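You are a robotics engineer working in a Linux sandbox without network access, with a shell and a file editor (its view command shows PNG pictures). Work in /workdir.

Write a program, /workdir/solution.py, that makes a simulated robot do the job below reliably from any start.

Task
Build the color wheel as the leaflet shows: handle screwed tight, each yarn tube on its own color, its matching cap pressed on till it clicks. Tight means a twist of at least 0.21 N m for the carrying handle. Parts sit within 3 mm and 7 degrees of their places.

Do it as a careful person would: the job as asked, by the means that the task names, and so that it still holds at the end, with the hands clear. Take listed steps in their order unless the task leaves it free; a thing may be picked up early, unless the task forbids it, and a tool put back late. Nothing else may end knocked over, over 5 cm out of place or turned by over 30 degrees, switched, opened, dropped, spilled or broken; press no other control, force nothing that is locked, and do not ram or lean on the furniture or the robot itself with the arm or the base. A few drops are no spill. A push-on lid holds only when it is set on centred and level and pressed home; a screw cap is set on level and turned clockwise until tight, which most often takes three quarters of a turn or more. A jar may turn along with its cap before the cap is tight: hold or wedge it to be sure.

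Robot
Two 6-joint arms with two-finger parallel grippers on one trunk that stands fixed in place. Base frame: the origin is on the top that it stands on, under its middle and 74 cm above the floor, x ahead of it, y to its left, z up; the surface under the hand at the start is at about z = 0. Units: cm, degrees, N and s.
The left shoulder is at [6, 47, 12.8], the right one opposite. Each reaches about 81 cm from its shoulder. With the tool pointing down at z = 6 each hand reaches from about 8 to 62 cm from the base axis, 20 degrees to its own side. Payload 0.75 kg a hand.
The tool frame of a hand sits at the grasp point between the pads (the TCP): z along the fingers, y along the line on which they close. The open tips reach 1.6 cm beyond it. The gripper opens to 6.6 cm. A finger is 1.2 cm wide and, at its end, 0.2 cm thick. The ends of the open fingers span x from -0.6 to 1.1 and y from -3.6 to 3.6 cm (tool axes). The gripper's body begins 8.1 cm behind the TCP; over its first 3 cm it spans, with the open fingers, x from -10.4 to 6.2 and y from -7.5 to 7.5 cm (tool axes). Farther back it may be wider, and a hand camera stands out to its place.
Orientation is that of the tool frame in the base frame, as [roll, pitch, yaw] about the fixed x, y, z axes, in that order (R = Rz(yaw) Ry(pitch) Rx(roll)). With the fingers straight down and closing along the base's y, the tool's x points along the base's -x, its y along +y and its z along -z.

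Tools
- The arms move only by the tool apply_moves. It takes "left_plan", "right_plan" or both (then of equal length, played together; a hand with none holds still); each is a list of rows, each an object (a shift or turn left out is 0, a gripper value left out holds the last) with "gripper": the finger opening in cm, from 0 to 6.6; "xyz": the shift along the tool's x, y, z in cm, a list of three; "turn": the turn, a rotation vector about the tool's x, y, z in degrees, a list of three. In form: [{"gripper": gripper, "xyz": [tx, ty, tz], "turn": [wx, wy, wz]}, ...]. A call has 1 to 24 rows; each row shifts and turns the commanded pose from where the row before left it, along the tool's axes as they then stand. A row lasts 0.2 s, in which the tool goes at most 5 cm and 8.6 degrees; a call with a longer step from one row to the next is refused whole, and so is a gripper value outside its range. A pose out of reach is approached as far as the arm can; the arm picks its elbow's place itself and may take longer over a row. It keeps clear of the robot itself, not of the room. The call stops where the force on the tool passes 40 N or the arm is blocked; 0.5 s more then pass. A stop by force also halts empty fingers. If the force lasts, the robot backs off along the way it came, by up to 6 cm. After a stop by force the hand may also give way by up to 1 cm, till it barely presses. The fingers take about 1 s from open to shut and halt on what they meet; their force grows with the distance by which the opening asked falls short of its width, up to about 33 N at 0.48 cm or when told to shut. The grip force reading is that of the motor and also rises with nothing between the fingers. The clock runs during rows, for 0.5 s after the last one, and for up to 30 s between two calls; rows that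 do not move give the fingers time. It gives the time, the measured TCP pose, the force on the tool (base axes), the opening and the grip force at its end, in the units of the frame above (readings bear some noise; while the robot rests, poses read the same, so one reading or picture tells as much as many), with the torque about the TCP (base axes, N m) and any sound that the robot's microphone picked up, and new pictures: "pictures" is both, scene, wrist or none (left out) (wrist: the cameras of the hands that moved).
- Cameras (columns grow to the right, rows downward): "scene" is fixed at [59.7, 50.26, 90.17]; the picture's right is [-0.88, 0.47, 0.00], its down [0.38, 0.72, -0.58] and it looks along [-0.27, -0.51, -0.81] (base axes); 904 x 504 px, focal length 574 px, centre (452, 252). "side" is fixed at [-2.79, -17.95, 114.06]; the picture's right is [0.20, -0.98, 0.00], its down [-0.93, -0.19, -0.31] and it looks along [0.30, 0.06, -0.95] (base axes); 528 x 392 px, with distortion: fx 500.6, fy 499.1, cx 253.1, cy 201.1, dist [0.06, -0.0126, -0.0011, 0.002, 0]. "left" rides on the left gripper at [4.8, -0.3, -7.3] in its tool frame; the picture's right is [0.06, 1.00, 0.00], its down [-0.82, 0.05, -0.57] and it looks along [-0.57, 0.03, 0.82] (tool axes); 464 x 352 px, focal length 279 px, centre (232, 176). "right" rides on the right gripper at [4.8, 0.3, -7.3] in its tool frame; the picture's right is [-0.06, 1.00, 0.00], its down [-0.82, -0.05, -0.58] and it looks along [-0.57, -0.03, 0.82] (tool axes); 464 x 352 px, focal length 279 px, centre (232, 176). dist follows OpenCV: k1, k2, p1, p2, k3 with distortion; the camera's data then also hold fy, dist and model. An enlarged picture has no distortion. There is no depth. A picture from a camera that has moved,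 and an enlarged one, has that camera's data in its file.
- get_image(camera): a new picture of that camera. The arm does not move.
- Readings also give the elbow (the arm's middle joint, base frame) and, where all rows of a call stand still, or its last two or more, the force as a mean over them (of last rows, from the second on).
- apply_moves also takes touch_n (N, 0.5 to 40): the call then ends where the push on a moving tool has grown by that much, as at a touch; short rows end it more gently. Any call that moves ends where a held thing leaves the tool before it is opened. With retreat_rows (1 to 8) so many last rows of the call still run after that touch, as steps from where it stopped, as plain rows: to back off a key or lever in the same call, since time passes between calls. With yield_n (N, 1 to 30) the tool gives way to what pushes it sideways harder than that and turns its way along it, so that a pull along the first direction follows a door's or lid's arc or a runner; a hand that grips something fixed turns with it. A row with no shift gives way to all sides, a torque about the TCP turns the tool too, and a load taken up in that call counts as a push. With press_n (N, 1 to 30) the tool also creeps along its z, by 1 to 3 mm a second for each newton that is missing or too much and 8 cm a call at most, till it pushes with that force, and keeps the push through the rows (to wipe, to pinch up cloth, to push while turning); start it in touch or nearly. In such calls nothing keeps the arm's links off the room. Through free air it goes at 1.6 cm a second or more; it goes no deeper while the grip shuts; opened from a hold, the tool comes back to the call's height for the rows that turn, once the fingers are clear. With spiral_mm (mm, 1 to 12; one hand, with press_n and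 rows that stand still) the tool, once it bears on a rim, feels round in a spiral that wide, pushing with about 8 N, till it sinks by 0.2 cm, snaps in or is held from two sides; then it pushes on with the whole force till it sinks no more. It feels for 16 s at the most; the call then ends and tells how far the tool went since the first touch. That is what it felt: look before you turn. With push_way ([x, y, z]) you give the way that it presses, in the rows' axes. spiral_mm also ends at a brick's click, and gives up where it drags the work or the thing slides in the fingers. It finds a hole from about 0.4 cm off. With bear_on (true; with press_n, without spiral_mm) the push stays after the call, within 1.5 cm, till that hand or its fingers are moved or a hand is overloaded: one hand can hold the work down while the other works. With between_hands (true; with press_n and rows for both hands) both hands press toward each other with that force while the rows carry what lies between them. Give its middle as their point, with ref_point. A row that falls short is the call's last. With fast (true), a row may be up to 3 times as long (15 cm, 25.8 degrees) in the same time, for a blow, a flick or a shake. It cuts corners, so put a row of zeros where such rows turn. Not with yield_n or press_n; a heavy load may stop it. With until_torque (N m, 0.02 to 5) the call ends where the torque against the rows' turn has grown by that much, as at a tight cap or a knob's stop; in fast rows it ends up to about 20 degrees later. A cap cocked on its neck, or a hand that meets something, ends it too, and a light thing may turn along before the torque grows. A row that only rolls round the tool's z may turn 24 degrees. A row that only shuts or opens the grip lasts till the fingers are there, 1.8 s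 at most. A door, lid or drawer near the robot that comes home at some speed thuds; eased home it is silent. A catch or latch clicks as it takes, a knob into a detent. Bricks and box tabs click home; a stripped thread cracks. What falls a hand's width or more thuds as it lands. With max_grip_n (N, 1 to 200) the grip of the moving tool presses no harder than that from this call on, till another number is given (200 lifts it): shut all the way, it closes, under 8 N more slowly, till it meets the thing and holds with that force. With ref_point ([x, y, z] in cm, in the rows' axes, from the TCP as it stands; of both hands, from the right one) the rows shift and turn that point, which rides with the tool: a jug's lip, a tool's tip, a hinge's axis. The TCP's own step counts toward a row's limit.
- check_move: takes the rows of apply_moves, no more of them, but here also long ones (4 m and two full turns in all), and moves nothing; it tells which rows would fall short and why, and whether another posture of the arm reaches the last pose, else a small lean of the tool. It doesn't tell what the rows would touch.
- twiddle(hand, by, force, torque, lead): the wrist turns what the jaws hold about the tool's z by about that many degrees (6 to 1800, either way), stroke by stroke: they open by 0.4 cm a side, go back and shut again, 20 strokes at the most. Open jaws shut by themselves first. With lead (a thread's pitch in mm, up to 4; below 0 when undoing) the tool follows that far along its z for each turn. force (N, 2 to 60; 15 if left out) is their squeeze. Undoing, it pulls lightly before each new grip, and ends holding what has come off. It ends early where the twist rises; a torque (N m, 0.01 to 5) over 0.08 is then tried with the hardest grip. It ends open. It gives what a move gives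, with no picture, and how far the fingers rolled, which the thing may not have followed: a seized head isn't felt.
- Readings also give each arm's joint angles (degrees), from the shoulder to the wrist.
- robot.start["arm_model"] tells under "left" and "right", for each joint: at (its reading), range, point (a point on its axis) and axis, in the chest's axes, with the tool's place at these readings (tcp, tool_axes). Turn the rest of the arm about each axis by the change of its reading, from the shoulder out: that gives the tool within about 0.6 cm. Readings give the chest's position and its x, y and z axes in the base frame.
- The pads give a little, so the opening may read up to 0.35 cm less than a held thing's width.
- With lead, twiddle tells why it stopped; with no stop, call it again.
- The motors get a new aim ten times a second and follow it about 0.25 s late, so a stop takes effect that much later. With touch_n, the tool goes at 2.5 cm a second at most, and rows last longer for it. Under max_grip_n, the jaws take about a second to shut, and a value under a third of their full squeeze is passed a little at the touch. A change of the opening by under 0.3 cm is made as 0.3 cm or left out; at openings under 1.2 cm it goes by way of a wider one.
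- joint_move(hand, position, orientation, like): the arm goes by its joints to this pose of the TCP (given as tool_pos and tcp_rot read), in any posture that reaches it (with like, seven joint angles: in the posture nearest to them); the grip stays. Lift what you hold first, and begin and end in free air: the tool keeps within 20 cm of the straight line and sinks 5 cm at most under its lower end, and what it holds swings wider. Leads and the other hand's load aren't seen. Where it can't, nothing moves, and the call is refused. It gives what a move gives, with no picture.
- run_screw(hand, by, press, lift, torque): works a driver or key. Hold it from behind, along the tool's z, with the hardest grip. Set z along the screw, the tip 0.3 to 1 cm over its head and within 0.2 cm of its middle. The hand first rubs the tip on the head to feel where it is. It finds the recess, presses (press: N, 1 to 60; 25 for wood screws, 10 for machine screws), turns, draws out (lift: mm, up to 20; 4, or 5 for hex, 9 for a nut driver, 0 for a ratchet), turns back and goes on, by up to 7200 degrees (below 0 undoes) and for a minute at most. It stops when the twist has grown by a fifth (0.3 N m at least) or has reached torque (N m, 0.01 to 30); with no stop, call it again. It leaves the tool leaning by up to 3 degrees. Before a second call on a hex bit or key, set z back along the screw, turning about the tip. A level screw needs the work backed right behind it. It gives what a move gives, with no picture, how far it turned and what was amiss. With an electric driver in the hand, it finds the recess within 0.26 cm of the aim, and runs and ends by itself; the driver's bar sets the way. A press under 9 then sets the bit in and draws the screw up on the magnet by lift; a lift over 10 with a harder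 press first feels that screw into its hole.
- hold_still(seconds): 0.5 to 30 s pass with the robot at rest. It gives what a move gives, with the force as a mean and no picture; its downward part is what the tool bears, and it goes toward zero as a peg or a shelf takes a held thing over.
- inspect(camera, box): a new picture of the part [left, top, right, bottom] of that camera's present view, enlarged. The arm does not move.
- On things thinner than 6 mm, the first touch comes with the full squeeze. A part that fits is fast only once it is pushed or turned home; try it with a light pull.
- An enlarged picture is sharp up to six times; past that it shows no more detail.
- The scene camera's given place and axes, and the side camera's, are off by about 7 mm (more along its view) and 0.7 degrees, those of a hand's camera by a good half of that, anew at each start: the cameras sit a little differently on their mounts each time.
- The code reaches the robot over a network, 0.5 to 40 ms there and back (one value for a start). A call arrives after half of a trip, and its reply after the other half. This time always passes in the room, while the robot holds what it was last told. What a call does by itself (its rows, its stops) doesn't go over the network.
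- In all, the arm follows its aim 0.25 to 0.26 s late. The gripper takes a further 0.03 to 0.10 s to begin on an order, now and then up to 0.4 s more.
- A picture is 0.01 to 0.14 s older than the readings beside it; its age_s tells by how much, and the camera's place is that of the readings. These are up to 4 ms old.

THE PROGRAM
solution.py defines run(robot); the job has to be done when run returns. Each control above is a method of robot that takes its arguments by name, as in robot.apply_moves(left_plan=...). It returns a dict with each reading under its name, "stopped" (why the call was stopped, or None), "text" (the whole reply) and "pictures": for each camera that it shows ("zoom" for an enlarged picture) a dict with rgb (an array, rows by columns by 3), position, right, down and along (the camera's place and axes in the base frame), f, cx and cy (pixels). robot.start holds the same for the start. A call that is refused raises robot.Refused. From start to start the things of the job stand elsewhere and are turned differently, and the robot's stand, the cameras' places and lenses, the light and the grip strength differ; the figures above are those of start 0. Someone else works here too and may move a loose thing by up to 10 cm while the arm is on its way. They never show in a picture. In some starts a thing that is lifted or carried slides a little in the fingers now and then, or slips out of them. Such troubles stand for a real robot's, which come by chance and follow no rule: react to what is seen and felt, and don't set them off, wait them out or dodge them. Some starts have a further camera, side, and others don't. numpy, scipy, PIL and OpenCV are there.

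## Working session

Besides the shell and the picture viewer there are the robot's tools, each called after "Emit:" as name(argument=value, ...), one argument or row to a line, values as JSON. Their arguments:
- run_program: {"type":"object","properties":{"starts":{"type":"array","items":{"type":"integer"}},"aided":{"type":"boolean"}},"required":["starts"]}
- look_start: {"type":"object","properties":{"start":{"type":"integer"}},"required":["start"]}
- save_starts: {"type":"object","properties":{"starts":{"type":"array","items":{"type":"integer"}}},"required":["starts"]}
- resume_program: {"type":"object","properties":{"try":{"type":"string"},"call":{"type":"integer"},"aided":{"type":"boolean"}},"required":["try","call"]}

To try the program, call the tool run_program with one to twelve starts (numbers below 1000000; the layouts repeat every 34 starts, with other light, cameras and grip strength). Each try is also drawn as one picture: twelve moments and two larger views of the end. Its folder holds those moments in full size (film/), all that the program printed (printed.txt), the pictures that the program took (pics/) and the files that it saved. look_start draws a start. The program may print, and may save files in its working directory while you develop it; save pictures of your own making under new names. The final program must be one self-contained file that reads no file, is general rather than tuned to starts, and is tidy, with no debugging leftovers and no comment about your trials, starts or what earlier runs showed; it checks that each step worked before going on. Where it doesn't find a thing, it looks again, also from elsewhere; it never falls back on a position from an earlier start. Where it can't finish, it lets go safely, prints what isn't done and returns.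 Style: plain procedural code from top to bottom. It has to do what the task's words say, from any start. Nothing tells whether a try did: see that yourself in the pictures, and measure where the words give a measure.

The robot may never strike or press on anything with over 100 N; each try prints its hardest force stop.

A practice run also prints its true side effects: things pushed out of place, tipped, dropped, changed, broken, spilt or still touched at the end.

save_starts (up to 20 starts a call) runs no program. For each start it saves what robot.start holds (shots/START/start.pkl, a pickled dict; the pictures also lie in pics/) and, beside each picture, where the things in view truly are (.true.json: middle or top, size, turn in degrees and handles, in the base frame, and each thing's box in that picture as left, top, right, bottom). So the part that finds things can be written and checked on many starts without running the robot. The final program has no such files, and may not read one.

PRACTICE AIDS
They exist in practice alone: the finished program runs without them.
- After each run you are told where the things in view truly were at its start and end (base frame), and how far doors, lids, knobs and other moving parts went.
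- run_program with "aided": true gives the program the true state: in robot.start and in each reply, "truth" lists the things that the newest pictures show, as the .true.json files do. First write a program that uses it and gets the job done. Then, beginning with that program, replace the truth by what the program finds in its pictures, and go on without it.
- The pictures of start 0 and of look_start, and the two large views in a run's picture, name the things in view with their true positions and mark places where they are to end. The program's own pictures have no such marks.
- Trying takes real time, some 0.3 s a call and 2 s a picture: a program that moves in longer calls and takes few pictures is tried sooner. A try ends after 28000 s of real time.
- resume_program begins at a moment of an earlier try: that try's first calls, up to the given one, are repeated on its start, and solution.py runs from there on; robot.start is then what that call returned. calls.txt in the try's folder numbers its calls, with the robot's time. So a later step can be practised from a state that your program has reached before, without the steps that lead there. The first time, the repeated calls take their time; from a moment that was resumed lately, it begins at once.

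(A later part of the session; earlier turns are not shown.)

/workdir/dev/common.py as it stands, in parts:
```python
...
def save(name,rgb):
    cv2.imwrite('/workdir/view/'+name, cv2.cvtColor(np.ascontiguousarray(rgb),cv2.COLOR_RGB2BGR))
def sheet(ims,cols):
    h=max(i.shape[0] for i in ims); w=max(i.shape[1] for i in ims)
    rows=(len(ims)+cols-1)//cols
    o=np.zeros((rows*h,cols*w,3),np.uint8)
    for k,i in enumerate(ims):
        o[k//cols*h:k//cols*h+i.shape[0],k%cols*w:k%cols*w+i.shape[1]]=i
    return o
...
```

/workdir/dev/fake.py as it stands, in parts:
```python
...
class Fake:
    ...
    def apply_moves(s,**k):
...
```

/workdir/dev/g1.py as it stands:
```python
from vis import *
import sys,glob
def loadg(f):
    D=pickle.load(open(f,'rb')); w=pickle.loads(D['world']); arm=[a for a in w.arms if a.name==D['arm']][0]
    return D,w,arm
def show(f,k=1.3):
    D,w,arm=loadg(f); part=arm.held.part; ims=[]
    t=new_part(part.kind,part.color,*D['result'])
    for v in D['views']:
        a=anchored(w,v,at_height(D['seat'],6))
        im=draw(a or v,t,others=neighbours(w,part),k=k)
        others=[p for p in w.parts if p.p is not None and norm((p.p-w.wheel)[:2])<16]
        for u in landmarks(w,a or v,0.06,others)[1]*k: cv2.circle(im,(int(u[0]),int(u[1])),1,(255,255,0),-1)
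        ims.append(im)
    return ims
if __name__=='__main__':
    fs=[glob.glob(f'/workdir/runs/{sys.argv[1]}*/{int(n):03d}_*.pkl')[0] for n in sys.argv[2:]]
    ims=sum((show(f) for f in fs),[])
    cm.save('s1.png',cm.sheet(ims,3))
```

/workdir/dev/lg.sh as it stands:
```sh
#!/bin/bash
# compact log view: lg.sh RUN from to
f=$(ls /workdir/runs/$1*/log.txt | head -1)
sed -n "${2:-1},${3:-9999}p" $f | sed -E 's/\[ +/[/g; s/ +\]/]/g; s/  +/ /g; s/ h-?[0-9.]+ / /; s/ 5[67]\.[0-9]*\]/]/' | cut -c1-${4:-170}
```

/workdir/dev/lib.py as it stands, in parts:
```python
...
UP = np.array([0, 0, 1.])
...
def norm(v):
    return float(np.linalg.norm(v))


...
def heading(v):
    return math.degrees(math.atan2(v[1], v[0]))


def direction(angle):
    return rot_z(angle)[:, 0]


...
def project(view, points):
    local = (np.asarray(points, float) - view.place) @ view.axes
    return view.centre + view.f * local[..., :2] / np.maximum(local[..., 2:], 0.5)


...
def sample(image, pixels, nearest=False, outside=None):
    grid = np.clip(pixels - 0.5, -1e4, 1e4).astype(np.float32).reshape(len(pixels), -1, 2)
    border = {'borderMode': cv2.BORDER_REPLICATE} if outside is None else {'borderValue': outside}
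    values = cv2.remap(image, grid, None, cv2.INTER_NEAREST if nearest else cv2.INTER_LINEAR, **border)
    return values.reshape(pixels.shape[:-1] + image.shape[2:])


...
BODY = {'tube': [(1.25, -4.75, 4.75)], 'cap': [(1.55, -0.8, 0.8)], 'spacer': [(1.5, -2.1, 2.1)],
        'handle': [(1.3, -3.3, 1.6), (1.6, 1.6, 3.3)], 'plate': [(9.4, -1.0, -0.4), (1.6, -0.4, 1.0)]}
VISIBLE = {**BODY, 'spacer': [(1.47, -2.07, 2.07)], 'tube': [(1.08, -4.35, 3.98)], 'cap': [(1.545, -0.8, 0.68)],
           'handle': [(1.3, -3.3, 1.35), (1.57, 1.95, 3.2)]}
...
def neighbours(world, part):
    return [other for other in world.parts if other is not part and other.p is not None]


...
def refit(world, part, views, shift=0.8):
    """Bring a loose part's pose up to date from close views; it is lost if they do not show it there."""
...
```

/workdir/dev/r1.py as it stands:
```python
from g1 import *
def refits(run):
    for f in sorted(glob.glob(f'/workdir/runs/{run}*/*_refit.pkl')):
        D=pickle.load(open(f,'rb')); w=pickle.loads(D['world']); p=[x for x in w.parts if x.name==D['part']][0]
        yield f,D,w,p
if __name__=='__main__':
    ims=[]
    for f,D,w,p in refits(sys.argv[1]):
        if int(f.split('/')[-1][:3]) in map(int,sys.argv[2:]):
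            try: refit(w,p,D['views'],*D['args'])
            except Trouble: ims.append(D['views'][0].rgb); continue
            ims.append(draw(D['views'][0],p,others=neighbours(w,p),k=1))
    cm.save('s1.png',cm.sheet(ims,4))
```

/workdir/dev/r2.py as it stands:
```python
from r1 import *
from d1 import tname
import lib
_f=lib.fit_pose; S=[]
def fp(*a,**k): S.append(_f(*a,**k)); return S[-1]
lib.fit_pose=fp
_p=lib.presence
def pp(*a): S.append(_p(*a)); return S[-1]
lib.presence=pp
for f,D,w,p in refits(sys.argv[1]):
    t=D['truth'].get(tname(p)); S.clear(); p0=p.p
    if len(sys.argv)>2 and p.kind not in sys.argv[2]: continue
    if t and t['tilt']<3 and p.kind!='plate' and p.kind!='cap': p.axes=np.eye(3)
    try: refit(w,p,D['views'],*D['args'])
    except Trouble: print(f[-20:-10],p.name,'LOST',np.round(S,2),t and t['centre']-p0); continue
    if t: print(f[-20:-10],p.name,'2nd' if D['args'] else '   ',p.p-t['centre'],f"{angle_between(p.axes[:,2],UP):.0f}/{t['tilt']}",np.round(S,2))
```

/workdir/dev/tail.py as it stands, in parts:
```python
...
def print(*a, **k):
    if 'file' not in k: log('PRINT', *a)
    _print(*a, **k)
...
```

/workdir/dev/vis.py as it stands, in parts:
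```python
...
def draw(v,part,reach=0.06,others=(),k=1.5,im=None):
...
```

View /workdir/view/s1.png

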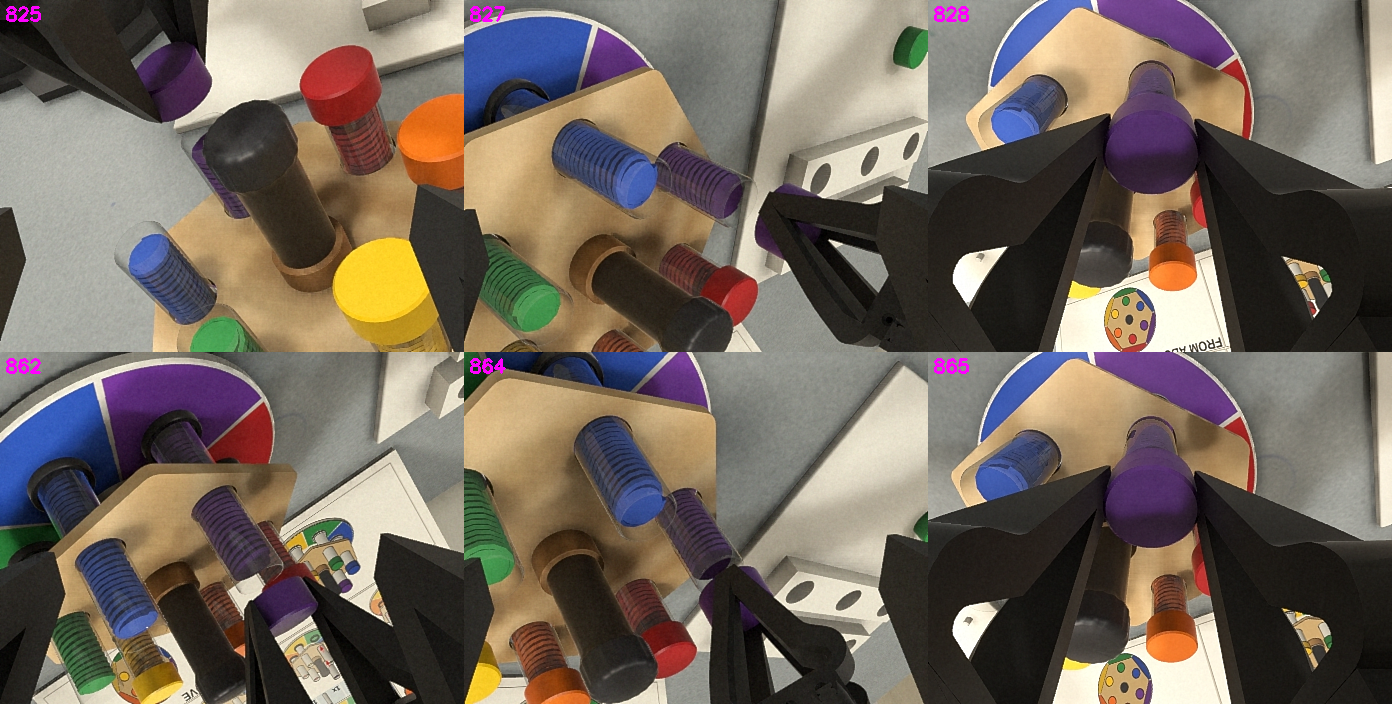

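```bash
cd /workdir/dev; bash lg.sh 026_start8 17 212 | grep -v "grip \|lined\|twist\|   take\| seat \|^ take" | cut -c1-140
```

```text
[62 81s] detect 0.1s 
 plate [19.45 -22.92 2.09] up[1.25 1.17] T[19.7, -23.0, 1.8] t0
[62 81s] wheel [34.74 7.28 70.77]
[62 81s] PLAN 0.1s spacer 
[64 85s] refit spacer [46.6 -12.65 2.82] up[-0.02 0.01] T[46.4, -12.3, 2.9] t0 sh0.94 d[-0.19 -0.02 -0.06]
[66 87s] refit spacer [46.61 -12.63 2.77] up[-0.07 0.02] T[46.4, -12.3, 2.9] t0 sh0.95 d[0.01 0.01 -0.05]
[77 101s] gauge 0.5s spacer [34.68 7.22 12.41] up[0.33 0.24] T[34.3, 7.4, 12.5] t0 sh0.83 n2 miss[-0.07 -0.08] d[-0.01 -0.04 0.17]
[83 106s] gauge 0.3s spacer [34.89 7.16 11.48] up[-0.25 0.14] T[34.5, 7.3, 11.5] t0 sh0.83 n2 miss[0.16 -0.13] d[-0. -0.03 -0.11]
[103 123s] lowered [-0. 0.06 3.4] F [-2.9 -3.3 4.6] spacer [34.74 7.35 6.4]
[110 130s] gauge 0.3s spacer [34.75 7.3 11.37] up[0.79 0.33] T[34.4, 7.4, 11.4] t1 sh0.85 n2 miss[-0.02 0.01] d[0.01 -0.03 -0.08]
[129 145s] lowered [-0.05 0.03 0.2] F [0.3 1.6 2.4] spacer [34.68 7.31 3.2]
[134 150s] MEASURED spacer [34.69 7.3 3.07] up[-0.19 -0.01] T[34.3, 7.5, 3.1] t0 sh0.83 off[-0.05 0.01 -0.03]
[134 150s] PLAN 0.0s plate 
[136 152s] refit plate [19.73 -22.92 1.71] up[-0.08 0.15] T[19.7, -23.0, 1.8] t0 sh0.95 d[0.28 0. -0.38]
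[138 154s] refit plate [19.8 -22.91 1.65] up[-0.15 0.08] T[19.7, -23.0, 1.8] t0 sh0.86 d[0.07 0.01 -0.06]
[149 170s] gauge 0.4s plate [34.69 7.33 11.34] up[0.02 -0.1] T[34.3, 7.5, 11.4] t0 sh0.84 n2 miss[-0.05 0.04] d[-0.06 -0.07 0.18]
[154 174s] gauge 0.3s plate [34.76 7.24 10.53] up[-0.19 -0.19] T[34.4, 7.4, 10.6] t0 sh0.88 n2 miss[0.02 -0.04] d[-0. -0.05 0.03]
[165 184s] lowered [-0.01 0.07 1.75] F [6.1 12.3 -0.4] plate [34.72 7.35 7.85]
[171 190s] gauge 0.3s plate [34.77 7.34 10.61] up[-0.17 -0.04] T[34.4, 7.5, 10.7] t0 sh0.87 n2 miss[0.03 0.06] d[0.03 0.01 0.04]
[181 198s] lowered [0.02 0.02 0.04] F [-1.1 -1.6 6.3] plate [34.76 7.3 6.14]
[186 204s] MEASURED plate [34.76 7.28 6.13] up[-0.14 0.15] T[34.4, 7.4, 6.2] t0 sh0.89 off[0.02 -0. -0.07]
[188 206s] PRINT handle: the handle is not where it was
[196 217s] detect 0.1s 
 handle [58.72 -52. 1.61] up[57.16 -4.01 0.69] T[59.2, -51.7, 1.5] t87
[198 219s] refit handle [58.7 -52.15 1.4] up[57.21 -3.1 1.05] T[59.2, -51.7, 1.5] t87 sh0.68 d[-0.02 -0.15 -0.21]
[198 219s] evidence 1.8
[200 221s] refit handle [58.7 -52.2 1.6] up[57.22 -2.28 1.94] T[59.2, -51.7, 1.5] t87 sh0.60 d[-0. -0.05 0.2]
[200 221s] evidence 2.1
[200 221s] PLAN 0.4s handle 
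 put right c0.0 lean90 p[12. -6. 1.3] w5.6 q[82. 24. 97. 0. 59. -8.]
[202 224s] refit handle [58.75 -52.25 1.4] up[57.21 -2.95 1.2] T[59.2, -51.7, 1.5] t87 sh0.73 d[0.05 -0.05 -0.2]
[204 226s] refit handle [58.82 -52.27 1.22] up[57.16 -2.69 2.97] T[59.2, -51.7, 1.5] t87 sh0.75 d[0.07 -0.02 -0.18]
[210 236s] inhand handle [11.8 -5.66 4.8] up[-0.62 57.29 -1.] T[11.5, -6.0, 5.0] t89 sh0.69 d[-0.12 -0.07 0.04] 1.3
[216 241s] lowered [0.07 -0.03 0.8] F [-0.3 -0.9 6.7] handle [12.06 -6.02 1.3]
[218 243s] PLAN 0.8s handle 
 put right c0.4 lean60 p[10. 12. 3.3] w5.6 q[68. 48. 67. 65. 71. -108.]
[221 248s] refit handle [12.83 -6.24 1.26] up[2.04 57.08 4.58] T[12.5, -6.4, 1.5] t87 sh0.75 d[0.77 -0.22 -0.04]
[223 249s] refit handle [12.8 -6.03 1.29] up[1.49 56.89 6.64] T[12.5, -6.4, 1.5] t87 sh0.62 d[-0.03 0.21 0.03]
[229 257s] inhand handle [10.23 12.01 5.9] up[-0.81 0.4] T[9.8, 11.6, 5.8] t4 sh0.59 d[0.23 -0.09 0.02] 0.5
[234 262s] lowered [0.02 0.06 0.96] F [-3.9 -9.1 2.8] handle [10.01 12.08 3.46]
[236 264s] PLAN 0.0s handle 
[239 270s] refit handle [10.23 11.6 3.05] up[0.05 -0.1] T[9.8, 11.7, 3.3] t0 sh0.88 d[0.21 -0.48 -0.41]
[241 272s] refit handle [10.23 11.48 2.93] up[0.09 -0.14] T[9.8, 11.7, 3.3] t0 sh0.84 d[0.01 -0.12 -0.12]
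[252 287s] gauge 0.7s handle [34.63 7.35 13.8] up[-0.06 0.66] T[34.3, 7.5, 13.9] t1 sh0.75 n2 miss[-0.1 0.03] d[-0.08 0.19 0.34]
[258 293s] gauge 0.6s handle [34.8 7.24 12.77] up[-0.24 -0.06] T[34.4, 7.4, 12.9] t0 sh0.72 n2 miss[0.08 -0.04] d[0.04 -0.02 0.12]
[263 298s] lowered [-0.04 0.01 0.02] F [2.5 -3. 6.8] handle [34.7 7.29 10.92]
[288 387s] STOP stopped in row 3 (left hand): the torque grew by the amount asked; the commanded pose is now the measured one
[292 392s] STOP stopped in row 3 (left hand): the torque grew by the amount asked; the commanded pose is now the measured one
[296 396s] STOP stopped in row 3 (left hand): the torque grew by the amount asked; the commanded pose is now the measured one
[300 400s] STOP stopped in row 3 (left hand): the torque grew by the amount asked; the commanded pose is now the measured one
[304 405s] STOP stopped in row 3 (left hand): the torque grew by the amount asked; the commanded pose is now the measured one
[308 409s] STOP stopped in row 3 (left hand): the torque grew by the amount asked; the commanded pose is now the measured one
[313 416s] MEASURED handle [34.72 7.29 10.41] up[-0.09 -0.48] T[34.4, 7.4, 10.5] t0 sh0.67 off[-0.01 0. -0.59]
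[313 416s] MEASURED plate [34.76 7.29 6.13] up[-0.09 0.13] T[34.4, 7.4, 6.2] t0 sh0.91 off[0.02 0. -0.07]
[313 416s] PLAN 1.1s red tube 
[315 421s] refit red tube [36.59 28.04 5.52] up[0. 0.] T[36.1, 28.2, 5.6] t0 sh0.88 d[-0.01 -0.06 0.]
[317 422s] refit red tube [36.62 27.97 5.44] up[-0.05 -0.01] T[36.1, 28.2, 5.6] t0 sh0.92 d[0.03 -0.07 -0.08]
[328 435s] gauge 0.7s red tube [36.91 13.28 12.24] up[-0.45 -0.73] T[36.5, 13.4, 12.3] t1 sh0.97 n2 miss[0.13 0.21] d[-0.01 0.15 -0.1]
[334 441s] gauge 0.5s red tube [36.87 13.23 11.36] up[-0.18 -0.52] T[36.5, 13.4, 11.5] t0 sh0.97 n2 miss[0.07 0.14] d[-0.02 0.07 -0.17]
[351 455s] lowered [0.02 0.01 0.04] F [0.8 -0.7 3.2] red tube [36.82 13.15 5.69]
[356 461s] MEASURED red tube [36.85 13.2 5.64] up[-0.53 -1.28] T[36.4, 13.3, 5.8] t0 sh1.00 off[0.03 0.07 -0.11]
[356 461s] PLAN 0.8s orange tube 
[358 464s] refit orange tube [37.12 32.51 6.02] up[0. -0.01] T[36.8, 32.5, 5.6] t0 sh0.93 d[-0.25 -0.22 -0.07]
[360 465s] refit orange tube [37.06 32.54 5.91] up[-0.01 -0.01] T[36.8, 32.5, 5.6] t0 sh0.93 d[-0.06 0.03 -0.11]
[372 482s] gauge 0.7s orange tube [41.28 8.5 11.52] up[-0.57 0.17] T[40.9, 8.6, 11.7] t1 sh0.90 n2 miss[0.48 0.07] d[0.42 0.16 -0.82]
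[378 488s] gauge 0.6s orange tube [40.87 8.39 11.38] up[0.13 -0.23] T[40.5, 8.5, 11.5] t0 sh0.94 n2 miss[0.01 -0.01] d[-0.04 0.02 -0.07]
[391 498s] lowered [-0.02 0.06 -0.01] F [2.2 -0.7 5.7] orange tube [40.82 8.49 5.64]
[396 505s] MEASURED orange tube [40.81 8.48 5.69] up[-0.43 0.65] T[40.4, 8.6, 5.8] t0 sh0.96 off[-0.04 0.06 -0.06]
[396 505s] PLAN 0.6s yellow tube 
[399 511s] refit yellow tube [24.16 27.87 5.58] up[0.01 0.01] T[23.7, 27.9, 5.6] t0 sh0.93 d[0.01 0.03 -0.11]
[401 513s] refit yellow tube [24.19 27.81 5.49] up[0.02 0.01] T[23.7, 27.9, 5.6] t0 sh0.95 d[0.03 -0.07 -0.08]
[412 526s] anchor left None
[412 526s] gauge 0.6s yellow tube [38.72 2.79 12.22] up[0.21 0.41] T[38.4, 2.9, 12.1] t0 sh0.98 n2 miss[-0.09 0.18] d[-0.04 0.09 0.11]
[418 531s] anchor left None
[418 531s] gauge 0.4s yellow tube [38.78 2.62 11.12] up[-0.35 -0.43] T[38.4, 2.8, 11.1] t1 sh0.95 n2 miss[0.02 0.08] d[-0.02 -0. -0.14]
[433 546s] lowered [-0.06 0.07 5.32] F [8.1 -10. 1.7] yellow tube [38.76 2.62 10.97]
[440 552s] anchor left None
[440 552s] gauge 0.4s yellow tube [38.85 2.69 11.25] up[0.16 -0.26] T[38.5, 2.9, 11.2] t1 sh0.98 n2 miss[0.05 0.13] d[-0.01 0.07 -0.06]
[448 559s] lowered [0.04 -0.02 2.87] F [5.9 -7.6 1.9] yellow tube [38.84 2.56 8.52]
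[455 565s] gauge 0.5s yellow tube [38.77 2.61 11.46] up[-0.12 -0.14] T[38.4, 2.8, 11.4] t0 sh0.98 n2 miss[-0.01 0.05] d[-0.02 -0. 0.03]
[462 571s] lowered [0.04 0.08 4.99] F [7.4 -8.8 2.] yellow tube [38.85 2.65 10.64]
[469 577s] gauge 0.5s yellow tube [38.86 2.65 11.54] up[-0.43 -0.14] T[38.5, 2.8, 11.5] t0 sh0.96 n2 miss[0.1 0.08] d[-0.03 0.04 -0.01]
[482 587s] lowered [0.03 -0.11 0.15] F [3.1 -3.5 10.4] yellow tube [38.84 2.46 5.8]
[487 592s] MEASURED yellow tube [38.83 2.48 5.7] up[-0.66 0.69] T[38.4, 2.7, 5.8] t0 sh0.99 off[0.03 -0.1 -0.05]
[489 596s] PRINT purple tube: the purple tube is not where it was
[497 606s] detect 0.1s 
 purple tube [24.8 53.01 5.38] up[0. 0.] T[24.2, 53.0, 5.6] t0
[497 606s] PLAN 0.6s purple tube 
[499 610s] refit purple tube [24.84 52.94 5.39] up[0. -0.01] T[24.2, 53.0, 5.6] t0 sh0.93 d[0.03 -0.07 0.02]
[501 611s] refit purple tube [24.91 52.93 5.24] up[0. -0.02] T[24.2, 53.0, 5.6] t0 sh0.93 d[0.08 -0.01 -0.16]
[512 624s] gauge 0.5s purple tube [30.6 12.21 12.5] up[0.4 0.67] T[30.3, 12.3, 12.5] t1 sh0.87 n2 miss[-0.16 0.16] d[-0.23 0.22 0.17]
[518 629s] gauge 0.4s purple tube [30.76 12. 11.51] up[-0.33 -0.33] T[30.4, 12.1, 11.5] t0 sh0.92 n2 miss[0.05 0.03] d[-0.05 0.02 -0.07]
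[531 639s] lowered [0. -0.02 0.12] F [0.8 -2.2 3.8] purple tube [30.73 11.96 5.77]
[536 644s] MEASURED purple tube [30.7 12.06 5.66] up[0.63 -2.12] T[30.4, 12.1, 5.8] t0 sh0.87 off[-0.03 0.06 -0.09]
[536 644s] PLAN 0.7s blue tube 
[538 648s] refit blue tube [46.31 51.82 5.6] up[-0. -0.] T[45.7, 52.0, 5.6] t0 sh0.93 d[-0.04 -0.1 -0.16]
[540 649s] refit blue tube [46.35 51.78 5.46] up[-0.01 -0.] T[45.7, 52.0, 5.6] t0 sh0.93 d[0.04 -0.03 -0.14]
[552 666s] gauge 0.5s blue tube [28.66 6.37 12.18] up[-0.44 -0.22] T[28.3, 6.5, 12.2] t0 sh0.95 n2 miss[0.03 0.24] d[-0.12 0.2 -0.17]
[558 671s] gauge 0.4s blue tube [28.74 6.22 11.39] up[0.29 0.04] T[28.4, 6.3, 11.5] t1 sh0.96 n2 miss[0.05 0.06] d[-0.01 0.03 -0.05]
[571 681s] lowered [-0.02 -0.06 0.03] F [-0.2 -0.4 4.1] blue tube [28.64 6.08 5.68]
[576 686s] MEASURED blue tube [28.6 6.23 5.64] up[0.99 -2.15] T[28.3, 6.2, 5.8] t0 sh0.85 off[-0.06 0.08 -0.11]
[576 686s] PLAN 1.1s green tube 
[578 689s] refit green tube [29.48 37.89 5.4] up[0. 0.01] T[29.0, 38.0, 5.6] t0 sh0.93 d[-0.06 -0.26 -0.16]
[580 691s] refit green tube [29.54 37.89 5.28] up[0.01 0.] T[29.0, 38.0, 5.6] t0 sh0.93 d[0.06 0.01 -0.12]
[592 709s] anchor left None
[592 709s] gauge 0.8s green tube [32.85 1.89 11.86] up[1.85 -0.41] T[32.5, 2.0, 11.9] t2 sh0.93 n2 miss[0. 0.48] d[-0.02 0.16 -0.07]
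[598 715s] gauge 0.8s green tube [32.73 1.51 11.7] up[-0.25 0.06] T[32.4, 1.7, 11.8] t0 sh0.92 n2 miss[0.06 0.07] d[-0.07 0.02 -0.03]
[615 730s] lowered [0.02 -0.05 0.04] F [2.3 -2. 5.7] green tube [32.73 1.35 5.69]
[620 737s] MEASURED green tube [32.66 1.32 5.7] up[1.81 1.41] T[32.4, 1.5, 5.8] t0 sh0.90 off[-0.04 -0.12 -0.05]
```

```bash
cd /workdir/dev; bash lg.sh 026_start8 17 212 | grep "twist" | cut -c1-140; bash lg.sh 024 17 212 | grep "twist" | cut -c1-140; bash lg.sh 026_start8 1 6
```

```text
[264 304s] twist (np.float64(176.2731350326792), False) [-0.01 0.1 0.12] [8.2 -12.7 -0.5] [34.75 7.19 13.77]
[269 323s] twist (np.float64(311.9498710077268), False) [0.16 -0.14 0.08] [-1.7 2.8 0.4] [34.91 7.09 14.15]
[274 342s] twist (np.float64(319.3301701117134), False) [0.19 0. 0.08] [4.4 -6.1 0.2] [34.73 7.17 13.96]
[279 360s] twist (np.float64(319.29545463501756), False) [0.04 -0.14 0.13] [-4.6 5.6 0.5] [34.82 7.09 14.01]
[284 378s] twist (np.float64(319.4971669829702), False) [-0.17 0.07 0.24] [-7.2 9.5 -4.1] [34.59 7.25 13.42]
[288 387s] twist (np.float64(6.872865515866522), np.False_) [0.01 0.04 -0.3] [1. -0.7 1.5] [34.7 7.26 14.23]
[292 392s] twist (np.float64(7.756454546707317), np.False_) [-0.08 0.09 -0.34] [0.2 -1.5 1.6] [34.7 7.49 13.55]
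[296 396s] twist (np.float64(3.7747269160558687), np.False_) [-0.15 -0.09 -0.36] [-3.1 4.3 -0.2] [34.64 7.52 13.6]
[300 400s] twist (np.float64(3.0092909231888427), np.False_) [0.02 0.13 -0.37] [1.6 -2.8 0.9] [34.67 7.55 13.9]
[304 405s] twist (np.float64(1.6968238537504021), np.False_) [-0.11 -0.01 -0.34] [0. -1.5 0.2] [34.63 7.54 13.55]
[308 409s] twist (np.float64(2.18164044403386), np.True_) [-0.1 -0.01 -0.39] [0.7 -1.9 0.8] [34.63 7.55 13.85]
[244 278s] twist (np.float64(112.20408269878156), False) [-0.13 0.16 0.07] [3.6 6.4 2.] [25.6 -11.52 13.7]
[249 295s] twist (np.float64(318.9489508727962), False) [0.05 -0.09 0.15] [2.3 5.3 -3.5] [25.68 -11.09 14.17]
[256 324s] twist (np.float64(318.99903407532975), False) [0.15 -0.34 0.17] [2.2 3.4 -8.6] [25.59 -11.1 14.13]
[261 343s] twist (np.float64(319.9027388586645), False) [-0.03 0.05 0.07] [-1.3 -1.6 0.1] [25.55 -11.19 14.06]
[266 362s] twist (np.float64(319.28211237532264), False) [-0.09 0. 0.08] [4.7 8.9 0.8] [25.59 -11.14 13.94]
[270 374s] twist (np.float64(64.09532736095923), np.False_) [-0.05 -0.01 -0.35] [1.8 3.6 2.6] [25.66 -11.35 13.81]
[274 380s] twist (np.float64(4.224475446387828), np.True_) [0.08 -0.1 -0.48] [-1.7 -0.7 -0.1] [25.43 -11.41 13.54]
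[54 64s] detect 7.8s 
 spacer [46.78 -12.63 2.88] up[0. 0.] T[46.4, -12.3, 2.9] t0 
 plate lost 
 handle [44.92 -27.39 2.49] up[33.38 46.46 -3.3] T[45.1, -27.3, 2.3] t87 
 red tube [36.6 28.1 5.52] up[0. 0.] T[36.1, 28.2, 5.6] t0 
 orange tube [37.37 32.73 6.09] up[0. 0.] T[36.8, 32.5, 5.6] t0 
```

View /workdir/runs/026_start8/film.png

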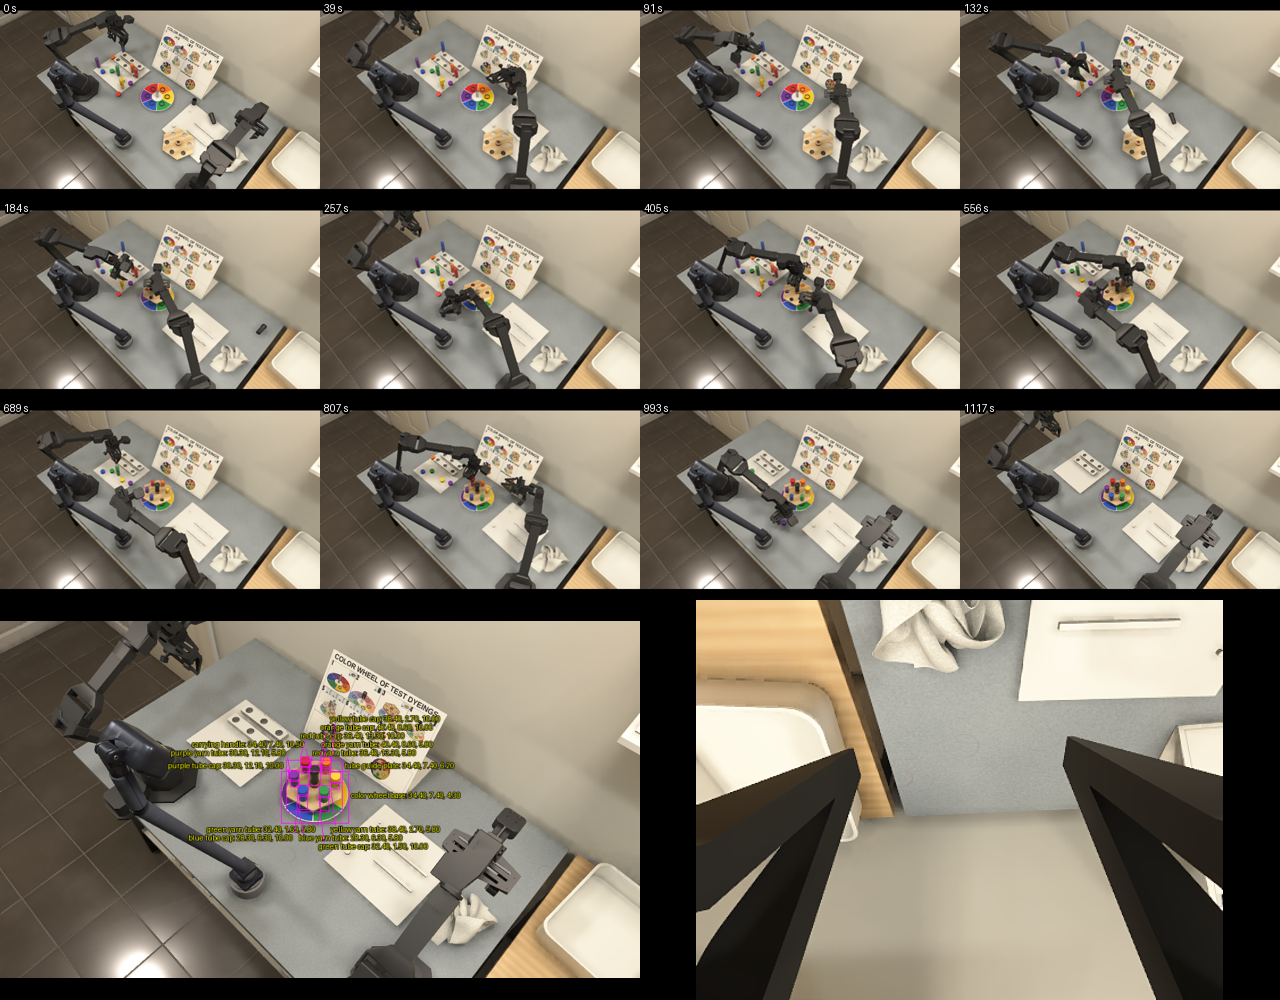

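```bash
cd /workdir; sed -n '281,292p' runs/026_start8/calls.txt; cat > solution.py <<'EOF'
def run(robot):
    def st():
        r=robot.get_image(camera='scene'); t=r['truth']; t=t if isinstance(t,list) else t['things']
        return [(x['name'][:8],x.get('turn',x.get('turned',x.get('yaw'))),x['centre']) for x in t if 'handle' in x['name'] or 'base' in x['name']]
    r=robot.start; print(r['left_gripper_width'], r['left_wrist_torque'], st())
    t=robot.get_image(camera='scene')['truth']; t=t if isinstance(t,list) else t['things']; print([x for x in t if 'handle' in x['name']])
    for k in range(9):
        r=robot.apply_moves(left_plan=[{'turn':[0,0,2.5]}])
        print(k,r['left_joint angles'][-1],r['left_wrist_torque'][2],r['left_gripper_width'],[l for l in r['text'].split('\n') if 'heard' in l],st())
EOF
```

```text
281 365.7 s apply_moves
282 367.5 s apply_moves
283 373.9 s apply_moves
284 378.0 s apply_moves
285 379.1 s apply_moves
286 384.1 s apply_moves
287 386.3 s apply_moves
288 387.4 s apply_moves
289 388.4 s apply_moves
290 389.3 s apply_moves
291 390.6 s apply_moves
292 391.8 s apply_moves
```

Emit:
resume_program(
  try="026_start8",
  call=287,
  aided=true,
)

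```text
start 8: the program ran to its end; ended at 393 s after 20 calls; force stops 0; side effects: wheel handle is still touched; picture: runs/027_start8/film.png
truly, at the start (base frame, cm): color wheel base middle [34.4, 7.4, 4.3], turned -19.0 degrees; long spacer middle [46.4, -12.3, 2.9], turned -73.0 degrees; tube guide plate middle [19.7, -23.0, 1.8], turned 158.0 degrees; red yarn tube middle [36.1, 28.2, 5.6], turned 2.0 degrees; orange yarn tube middle [36.8, 32.5, 5.6], turned -90.0 degrees; yellow yarn tube middle [23.7, 27.9, 5.6], turned -59.0 degrees; green yarn tube middle [29.0, 38.0, 5.6], turned -38.0 degrees; blue yarn tube middle [45.7, 52.0, 5.6], turned 137.0 degrees; purple yarn tube middle [24.2, 53.0, 5.6], turned 94.0 degrees; carrying handle middle [45.1, -27.3, 2.3], turned -124.0 degrees; red tube cap middle [18.7, 26.2, 1.2], turned -89.0 degrees; orange tube cap middle [36.3, 52.5, 1.6], turned 56.0 degrees; yellow tube cap middle [27.6, 32.7, 1.6], turned 175.0 degrees; green tube cap middle [27.9, 43.5, 1.6], turned 90.0 degrees; blue tube cap middle [23.3, 47.5, 1.6], turned -90.0 degrees; purple tube cap middle [29.6, 27.0, 1.6], turned 113.0 degrees
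truly, at the end (base frame, cm): color wheel base middle [34.4, 7.4, 4.3], turned -19.0 degrees; long spacer middle [34.3, 7.5, 3.1], turned -73.0 degrees; tube guide plate middle [34.4, 7.4, 6.2], turned 161.0 degrees; red yarn tube middle [36.1, 28.2, 5.6], turned 2.0 degrees; orange yarn tube middle [36.8, 32.5, 5.6], turned -90.0 degrees; yellow yarn tube middle [23.7, 27.9, 5.6], turned -59.0 degrees; green yarn tube middle [29.0, 38.0, 5.6], turned -38.0 degrees; blue yarn tube middle [45.7, 52.0, 5.6], turned 137.0 degrees; purple yarn tube middle [24.2, 53.0, 5.6], turned 94.0 degrees; carrying handle middle [34.4, 7.4, 10.5], turned 99.0 degrees; red tube cap middle [18.7, 26.2, 1.2], turned -89.0 degrees; orange tube cap middle [36.3, 52.5, 1.6], turned 56.0 degrees; yellow tube cap middle [27.6, 32.7, 1.6], turned 175.0 degrees; green tube cap middle [27.9, 43.5, 1.6], turned 90.0 degrees; blue tube cap middle [23.3, 47.5, 1.6], turned -90.0 degrees; purple tube cap middle [29.6, 27.0, 1.6], turned 113.0 degrees
3.07 [0.13, 0.08, -0.15] [('color wh', -19.0, [34.4, 7.4, 4.3]), ('carrying', 109.0, [34.4, 7.4, 10.5])]
[{'name': 'carrying handle', 'centre': [34.4, 7.4, 10.5], 'size': [3.2, 3.2, 6.6], 'yaw': 109.0, 'tilt': 0, 'foot_top_z': [7.2, 13.8]}]
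0 160.2 0.3 3.07 [] [('color wh', -19.0, [34.4, 7.4, 4.3]), ('carrying', 108.0, [34.4, 7.4, 10.5])]
1 157.8 0.35 3.07 [] [('color wh', -19.0, [34.4, 7.4, 4.3]), ('carrying', 105.0, [34.4, 7.4, 10.5])]
2 155.2 0.4 3.07 [] [('color wh', -19.0, [34.4, 7.4, 4.3]), ('carrying', 104.0, [34.4, 7.4, 10.5])]
3 152.9 0.35 3.07 [] [('color wh', -19.0, [34.4, 7.4, 4.3]), ('carrying', 103.0, [34.4, 7.4, 10.5])]
4 150.4 0.34 3.07 [] [('color wh', -19.0, [34.4, 7.4, 4.3]), ('carrying', 103.0, [34.4, 7.4, 10.5])]
5 148.0 0.4 3.05 [] [('color wh', -19.0, [34.4, 7.4, 4.3]), ('carrying', 103.0, [34.4, 7.4, 10.5])]
6 145.6 0.44 3.05 [] [('color wh', -19.0, [34.4, 7.4, 4.3]), ('carrying', 102.0, [34.4, 7.4, 10.5])]
7 143.2 0.46 3.05 [] [('color wh', -19.0, [34.4, 7.4, 4.3]), ('carrying', 101.0, [34.4, 7.4, 10.5])]
8 140.7 0.48 3.05 [] [('color wh', -19.0, [34.4, 7.4, 4.3]), ('carrying', 99.0, [34.4, 7.4, 10.5])]
```

```bash
cd /workdir/dev; bash lg.sh 026_start8 1 17 | grep "purple tube"; python r2.py 026_start8 | grep "LOST\|cap" | cut -c8-; sed -n 1,40p vis.py; cat d1.py | head -50
```

```text
 purple tube [22.89 54.98 1.93] up[32.1 -33.64 33.48] T[24.2, 53.0, 5.6] t0 
011 handle LOST [0.   0.05] [ 14.28 -24.31  -0.99]
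037 purple tube LOST [0.2  0.18] [ 1.31 -1.98  3.67]
050 red cap     [ 0.56 -0.09  0.4 ] 19/17 [0.64 0.73 0.79 0.65 0.65 0.5  0.96]
051 red cap     [ 0.27 -0.14  0.33] 12/17 [0.52 0.49 0.62 0.57 0.58 0.53 0.7 ]
052 red cap 2nd [ 0.52 -0.11  0.31] 11/17 [0.28 0.84]
053 red cap     [ 0.26 -0.14  0.16] 0/0 [0.66 0.56 0.35 0.65 0.48 0.67 0.96]
054 red cap 2nd [ 0.3  -0.27 -0.15] 0/0 [0.69 0.96]
057 orange cap     [ 0.53 -0.11  0.24] 11/0 [0.46 0.39 0.54 0.26 0.5  0.5  0.96]
058 orange cap     [ 0.64 -0.19 -0.01] 0/0 [0.73 0.63 0.66 0.72 0.56 0.24 0.96]
059 orange cap 2nd [ 0.67 -0.3  -0.3 ] 0/0 [0.65 0.96]
062 yellow cap     [ 0.53 -0.23 -0.25] 0/0 [0.76 0.8  0.76 0.76 0.44 0.57 0.93]
063 yellow cap 2nd [ 0.47 -0.28 -0.3 ] 0/0 [0.77 0.9 ]
066 purple cap     [ 0.57 -0.1  -0.25] 0/0 [0.93 0.87 0.45 0.53 0.78 0.79 0.71]
067 purple cap 2nd [ 0.61 -0.12 -0.36] 0/0 [0.89 0.88]
068 purple cap     [ 0.4  -0.27 -0.21] 0/0 [0.87 0.88 0.69 0.78 0.57 0.69 0.95]
069 purple cap 2nd [ 0.4  -0.29 -0.19] 0/0 [0.88 0.95]
071 purple cap     [ 0.27 -0.25 -0.35] 0/0 [0.84 0.82 0.65 0.65 0.67 0.68 0.95]
072 purple cap 2nd [ 0.3  -0.28 -0.22] 0/0 [0.82 0.93]
075 blue cap     [ 0.59 -0.07 -0.25] 0/0 [0.83 0.85 0.62 0.49 0.71 0.76 0.81]
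076 blue cap 2nd [ 0.62 -0.01 -0.35] 0/0 [0.91 0.84]
079 green cap     [ 0.64 -0.15 -0.26] 0/0 [0.91 0.85 0.33 0.78 0.85 0.81 0.96]
080 green cap 2nd [ 0.72 -0.17 -0.39] 0/0 [0.79 0.88]
from lib import *; import lib, common as cm, pickle
np.set_printoptions(precision=2,suppress=True,linewidth=200)
def fresh(v):
    v.hsv=v.smooth=v.labels=v.free=None; v.likeness={}
    if not hasattr(v,'balance'): v.balance=np.ones(3)
    return v
def draw(v,part,reach=0.06,others=(),k=1.5,im=None):
    if im is None:
        im=cv2.resize(v.rgb,None,fx=k,fy=k,interpolation=cv2.INTER_CUBIC)
        cs,_=cv2.findContours(open_area(v),cv2.RETR_LIST,cv2.CHAIN_APPROX_SIMPLE); cv2.drawContours(im,[(c*k).astype(np.int32) for c in cs],-1,(0,120,255),1)
    loc,found,n,_=find_edges(v,part,reach,others)
    eye=(v.place-part.p)@part.axes
    pieces=plate_edges(eye) if part.kind=='plate' else [p for s in VISIBLE[part.kind] for p in cylinder_edges(*s,eye)]
    P=np.concatenate([p[0] for p in pieces])
    for u in project(v,part.p+P@part.axes.T)*k: cv2.circle(im,(int(u[0]),int(u[1])),1,(0,255,255),-1)
    for u in found*k: cv2.circle(im,(int(u[0]),int(u[1])),1,(255,0,255),-1)
    return im
def part_of(n,t):
    w=n.split(); kind={'tube':'tube','cap':'cap','spacer':'spacer','handle':'handle','plate':'plate'}[w[-1]]
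    return new_part(kind,w[0] if w[0] in COLORS else None,np.array(t['centre'],float),np.eye(3))
def survey_data(s,run='021'):
    import glob
    return pickle.load(open(glob.glob(f'/workdir/runs/{run}_start{s}/survey.pkl')[0],'rb'))
SS=[35,36,44,54,56,62,64,65]
from fake import *
import time,sys
def tname(p): return {'tube':f'{p.color} yarn tube','cap':f'{p.color} tube cap','spacer':'long spacer','plate':'tube guide plate','handle':'carrying handle'}[p.kind]
def world_of(s,run='021'):
    D=survey_data(s,run); w=new_world(Fake(s%34)); w.wheel=D['wheel']
    for a,e in zip(w.arms,D['err']): a.error=e; update_pose(a)
    V=[fresh(v) for v in D['views']+D['cal']]
    for a in w.arms: a.balance=white_balance([v for v in D['cal'] if v.hand==a.name])
    for v in V: v.balance=w.arms[v.hand=='right'].balance
    return w,V
if __name__=='__main__':
  for s in SS:
    w,V=world_of(s,sys.argv[1]); T=cm.truth(s%34); t=time.time()
    find_fixtures(w,V)
    if 0: print(s,[(f.kind,f.p[:2].round(1).tolist(),round(heading(f.axes[:,0]),1)) for f in w.fixtures[3:] if f.kind not in('wheel','racks')],round(time.time()-t,1))
    t=time.time(); out=[]
    detect(w,w.parts,V); ok=True
    for p in w.parts:
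        tr=T.get(tname(p))
        if tr is None: continue
        if p.p is None: out.append(f'{p.name} MISSING'); continue
        e=p.p-tr['centre']; tilt=angle_between(p.axes[:,2],UP); dt=min(abs(tilt-tr['tilt']),abs(180-tilt-tr['tilt']))
        if not ok or norm(e)>0.9 or dt>12 or p.debug[0]<0.45 or max(p.debug[1])<0.4: out.append(f"{p.name} {ok} e{e} tilt {tilt:.0f}/{tr['tilt']} sc {p.debug[0]:.2f} {np.round(p.debug[1],2)}")
    print(s,round(time.time()-t,1),*out,sep='\n   ')
```

```bash
cd /workdir/dev; cat > r3.py <<'EOF'
from r1 import *
ims=[]
for f,D,w,p in refits(sys.argv[1]):
    if int(f.split('/')[-1][:3]) in map(int,sys.argv[2:]):
        p0=p.p
        try: refit(w,p,D['views'],*D['args'])
        except Trouble: p.p=p0
        v=D['views'][0]; c=project(v,p.p); h=int(BODY[p.kind][0][2]*0.6*v.f/norm(v.place-p.p)+2.0*v.f/norm(v.place-p.p)); k=170/h
        a=draw(v,p,others=neighbours(w,p),k=k); b=cv2.resize(v.rgb,None,fx=k,fy=k,interpolation=cv2.INTER_CUBIC)
        cc=(c*k)
        ims+= [cv2.getRectSubPix(x,(340,340),tuple(map(float,cc))) for x in (a,)]
cm.save('s1.png',cm.sheet(ims,4))
EOF
python r3.py 026_start8 50 51 52 53 57 58 59 62 63 66 67 80
```

```text
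(no output)
```

View /workdir/view/s1.png

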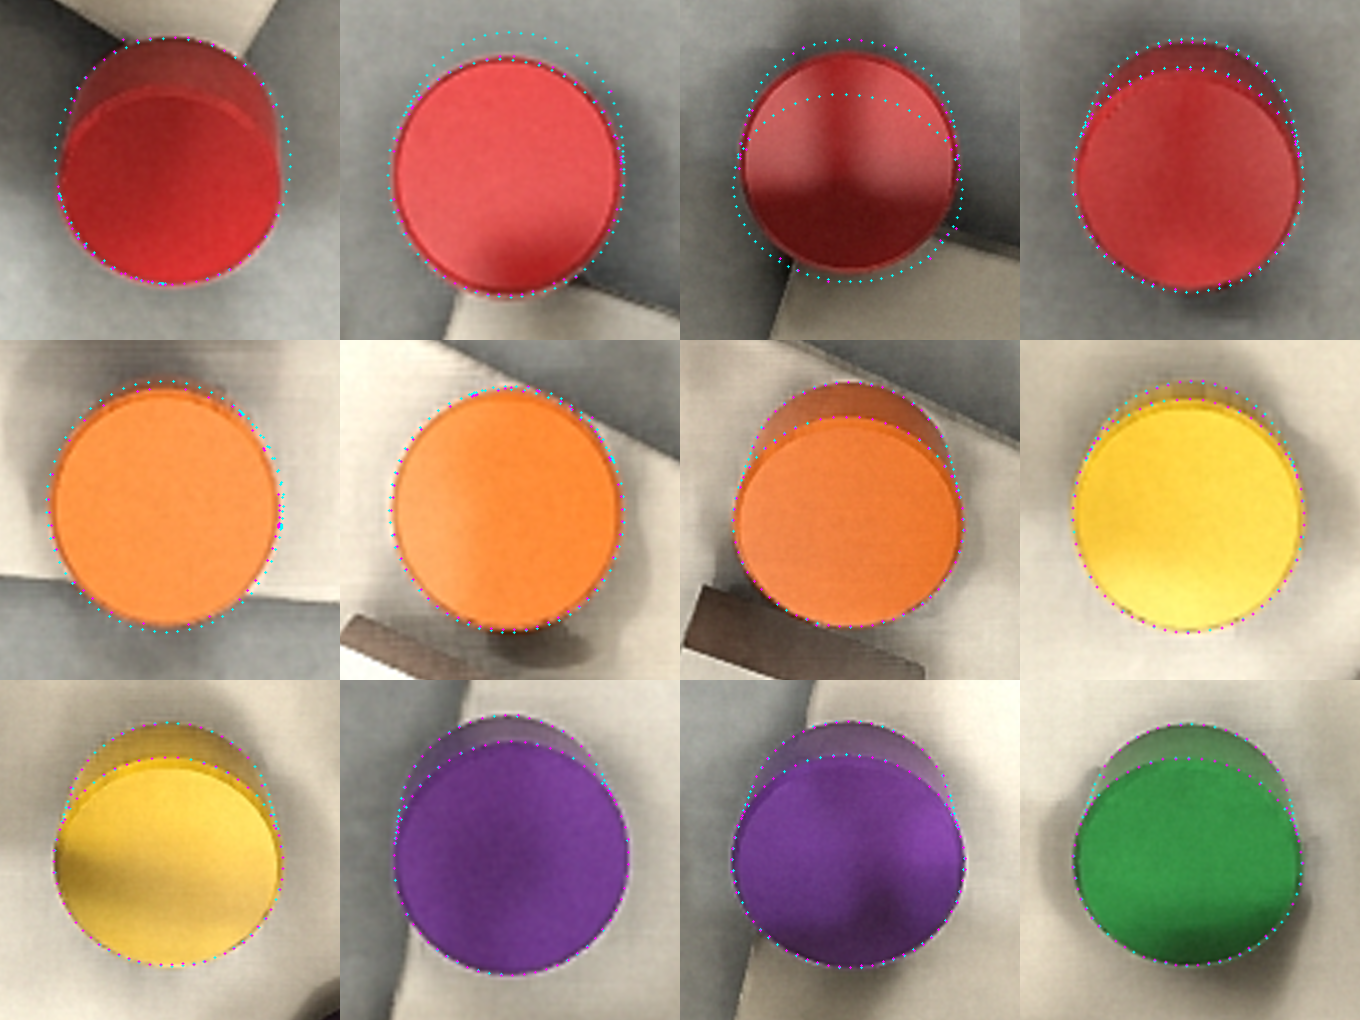

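```bash
cd /workdir/dev; cat > t3.py <<'EOF'
from r1 import *
ims=[]
for run,n in (('026_start8',12),('026_start8',13),('024',9),('024',16)):
  for f,D,w,p in refits(run):
    if int(f.split('/')[-1][:3])==n:
        refit(w,p,D['views'],*D['args']); v=D['views'][0]
        eye=(v.place-p.p)@p.axes; s=direction(heading(eye)+90)
        a,b=np.meshgrid(np.arange(-4,4,0.0125),np.arange(-2,2,0.0125))
        P=p.p+(a[...,None]*UP+b[...,None]*s)@p.axes.T
        im=sample(v.rgb,project(v,P)).copy(); im=(255*(im/255.)**0.6).astype(np.uint8)
        for z in np.arange(-4,4,.5): cv2.line(im,(int((z+4)*80),0),(int((z+4)*80),20 if z%1 else 40),(255,0,0),1)
        for r,lo,hi in VISIBLE['handle']: cv2.rectangle(im,(int((lo+4)*80),int((2-r)*80)),(int((hi+4)*80),int((2+r)*80)),(0,255,255),1)
        print(eye); ims.append(im)
cm.save('s1.png',cm.sheet(ims,2))
EOF
python t3.py
```

```text
[-14.79   2.66  -0.02]
[-22.45  -3.12  -0.28]
[  2.52 -14.87  -0.05]
[-13.42   6.91   0.59]
```

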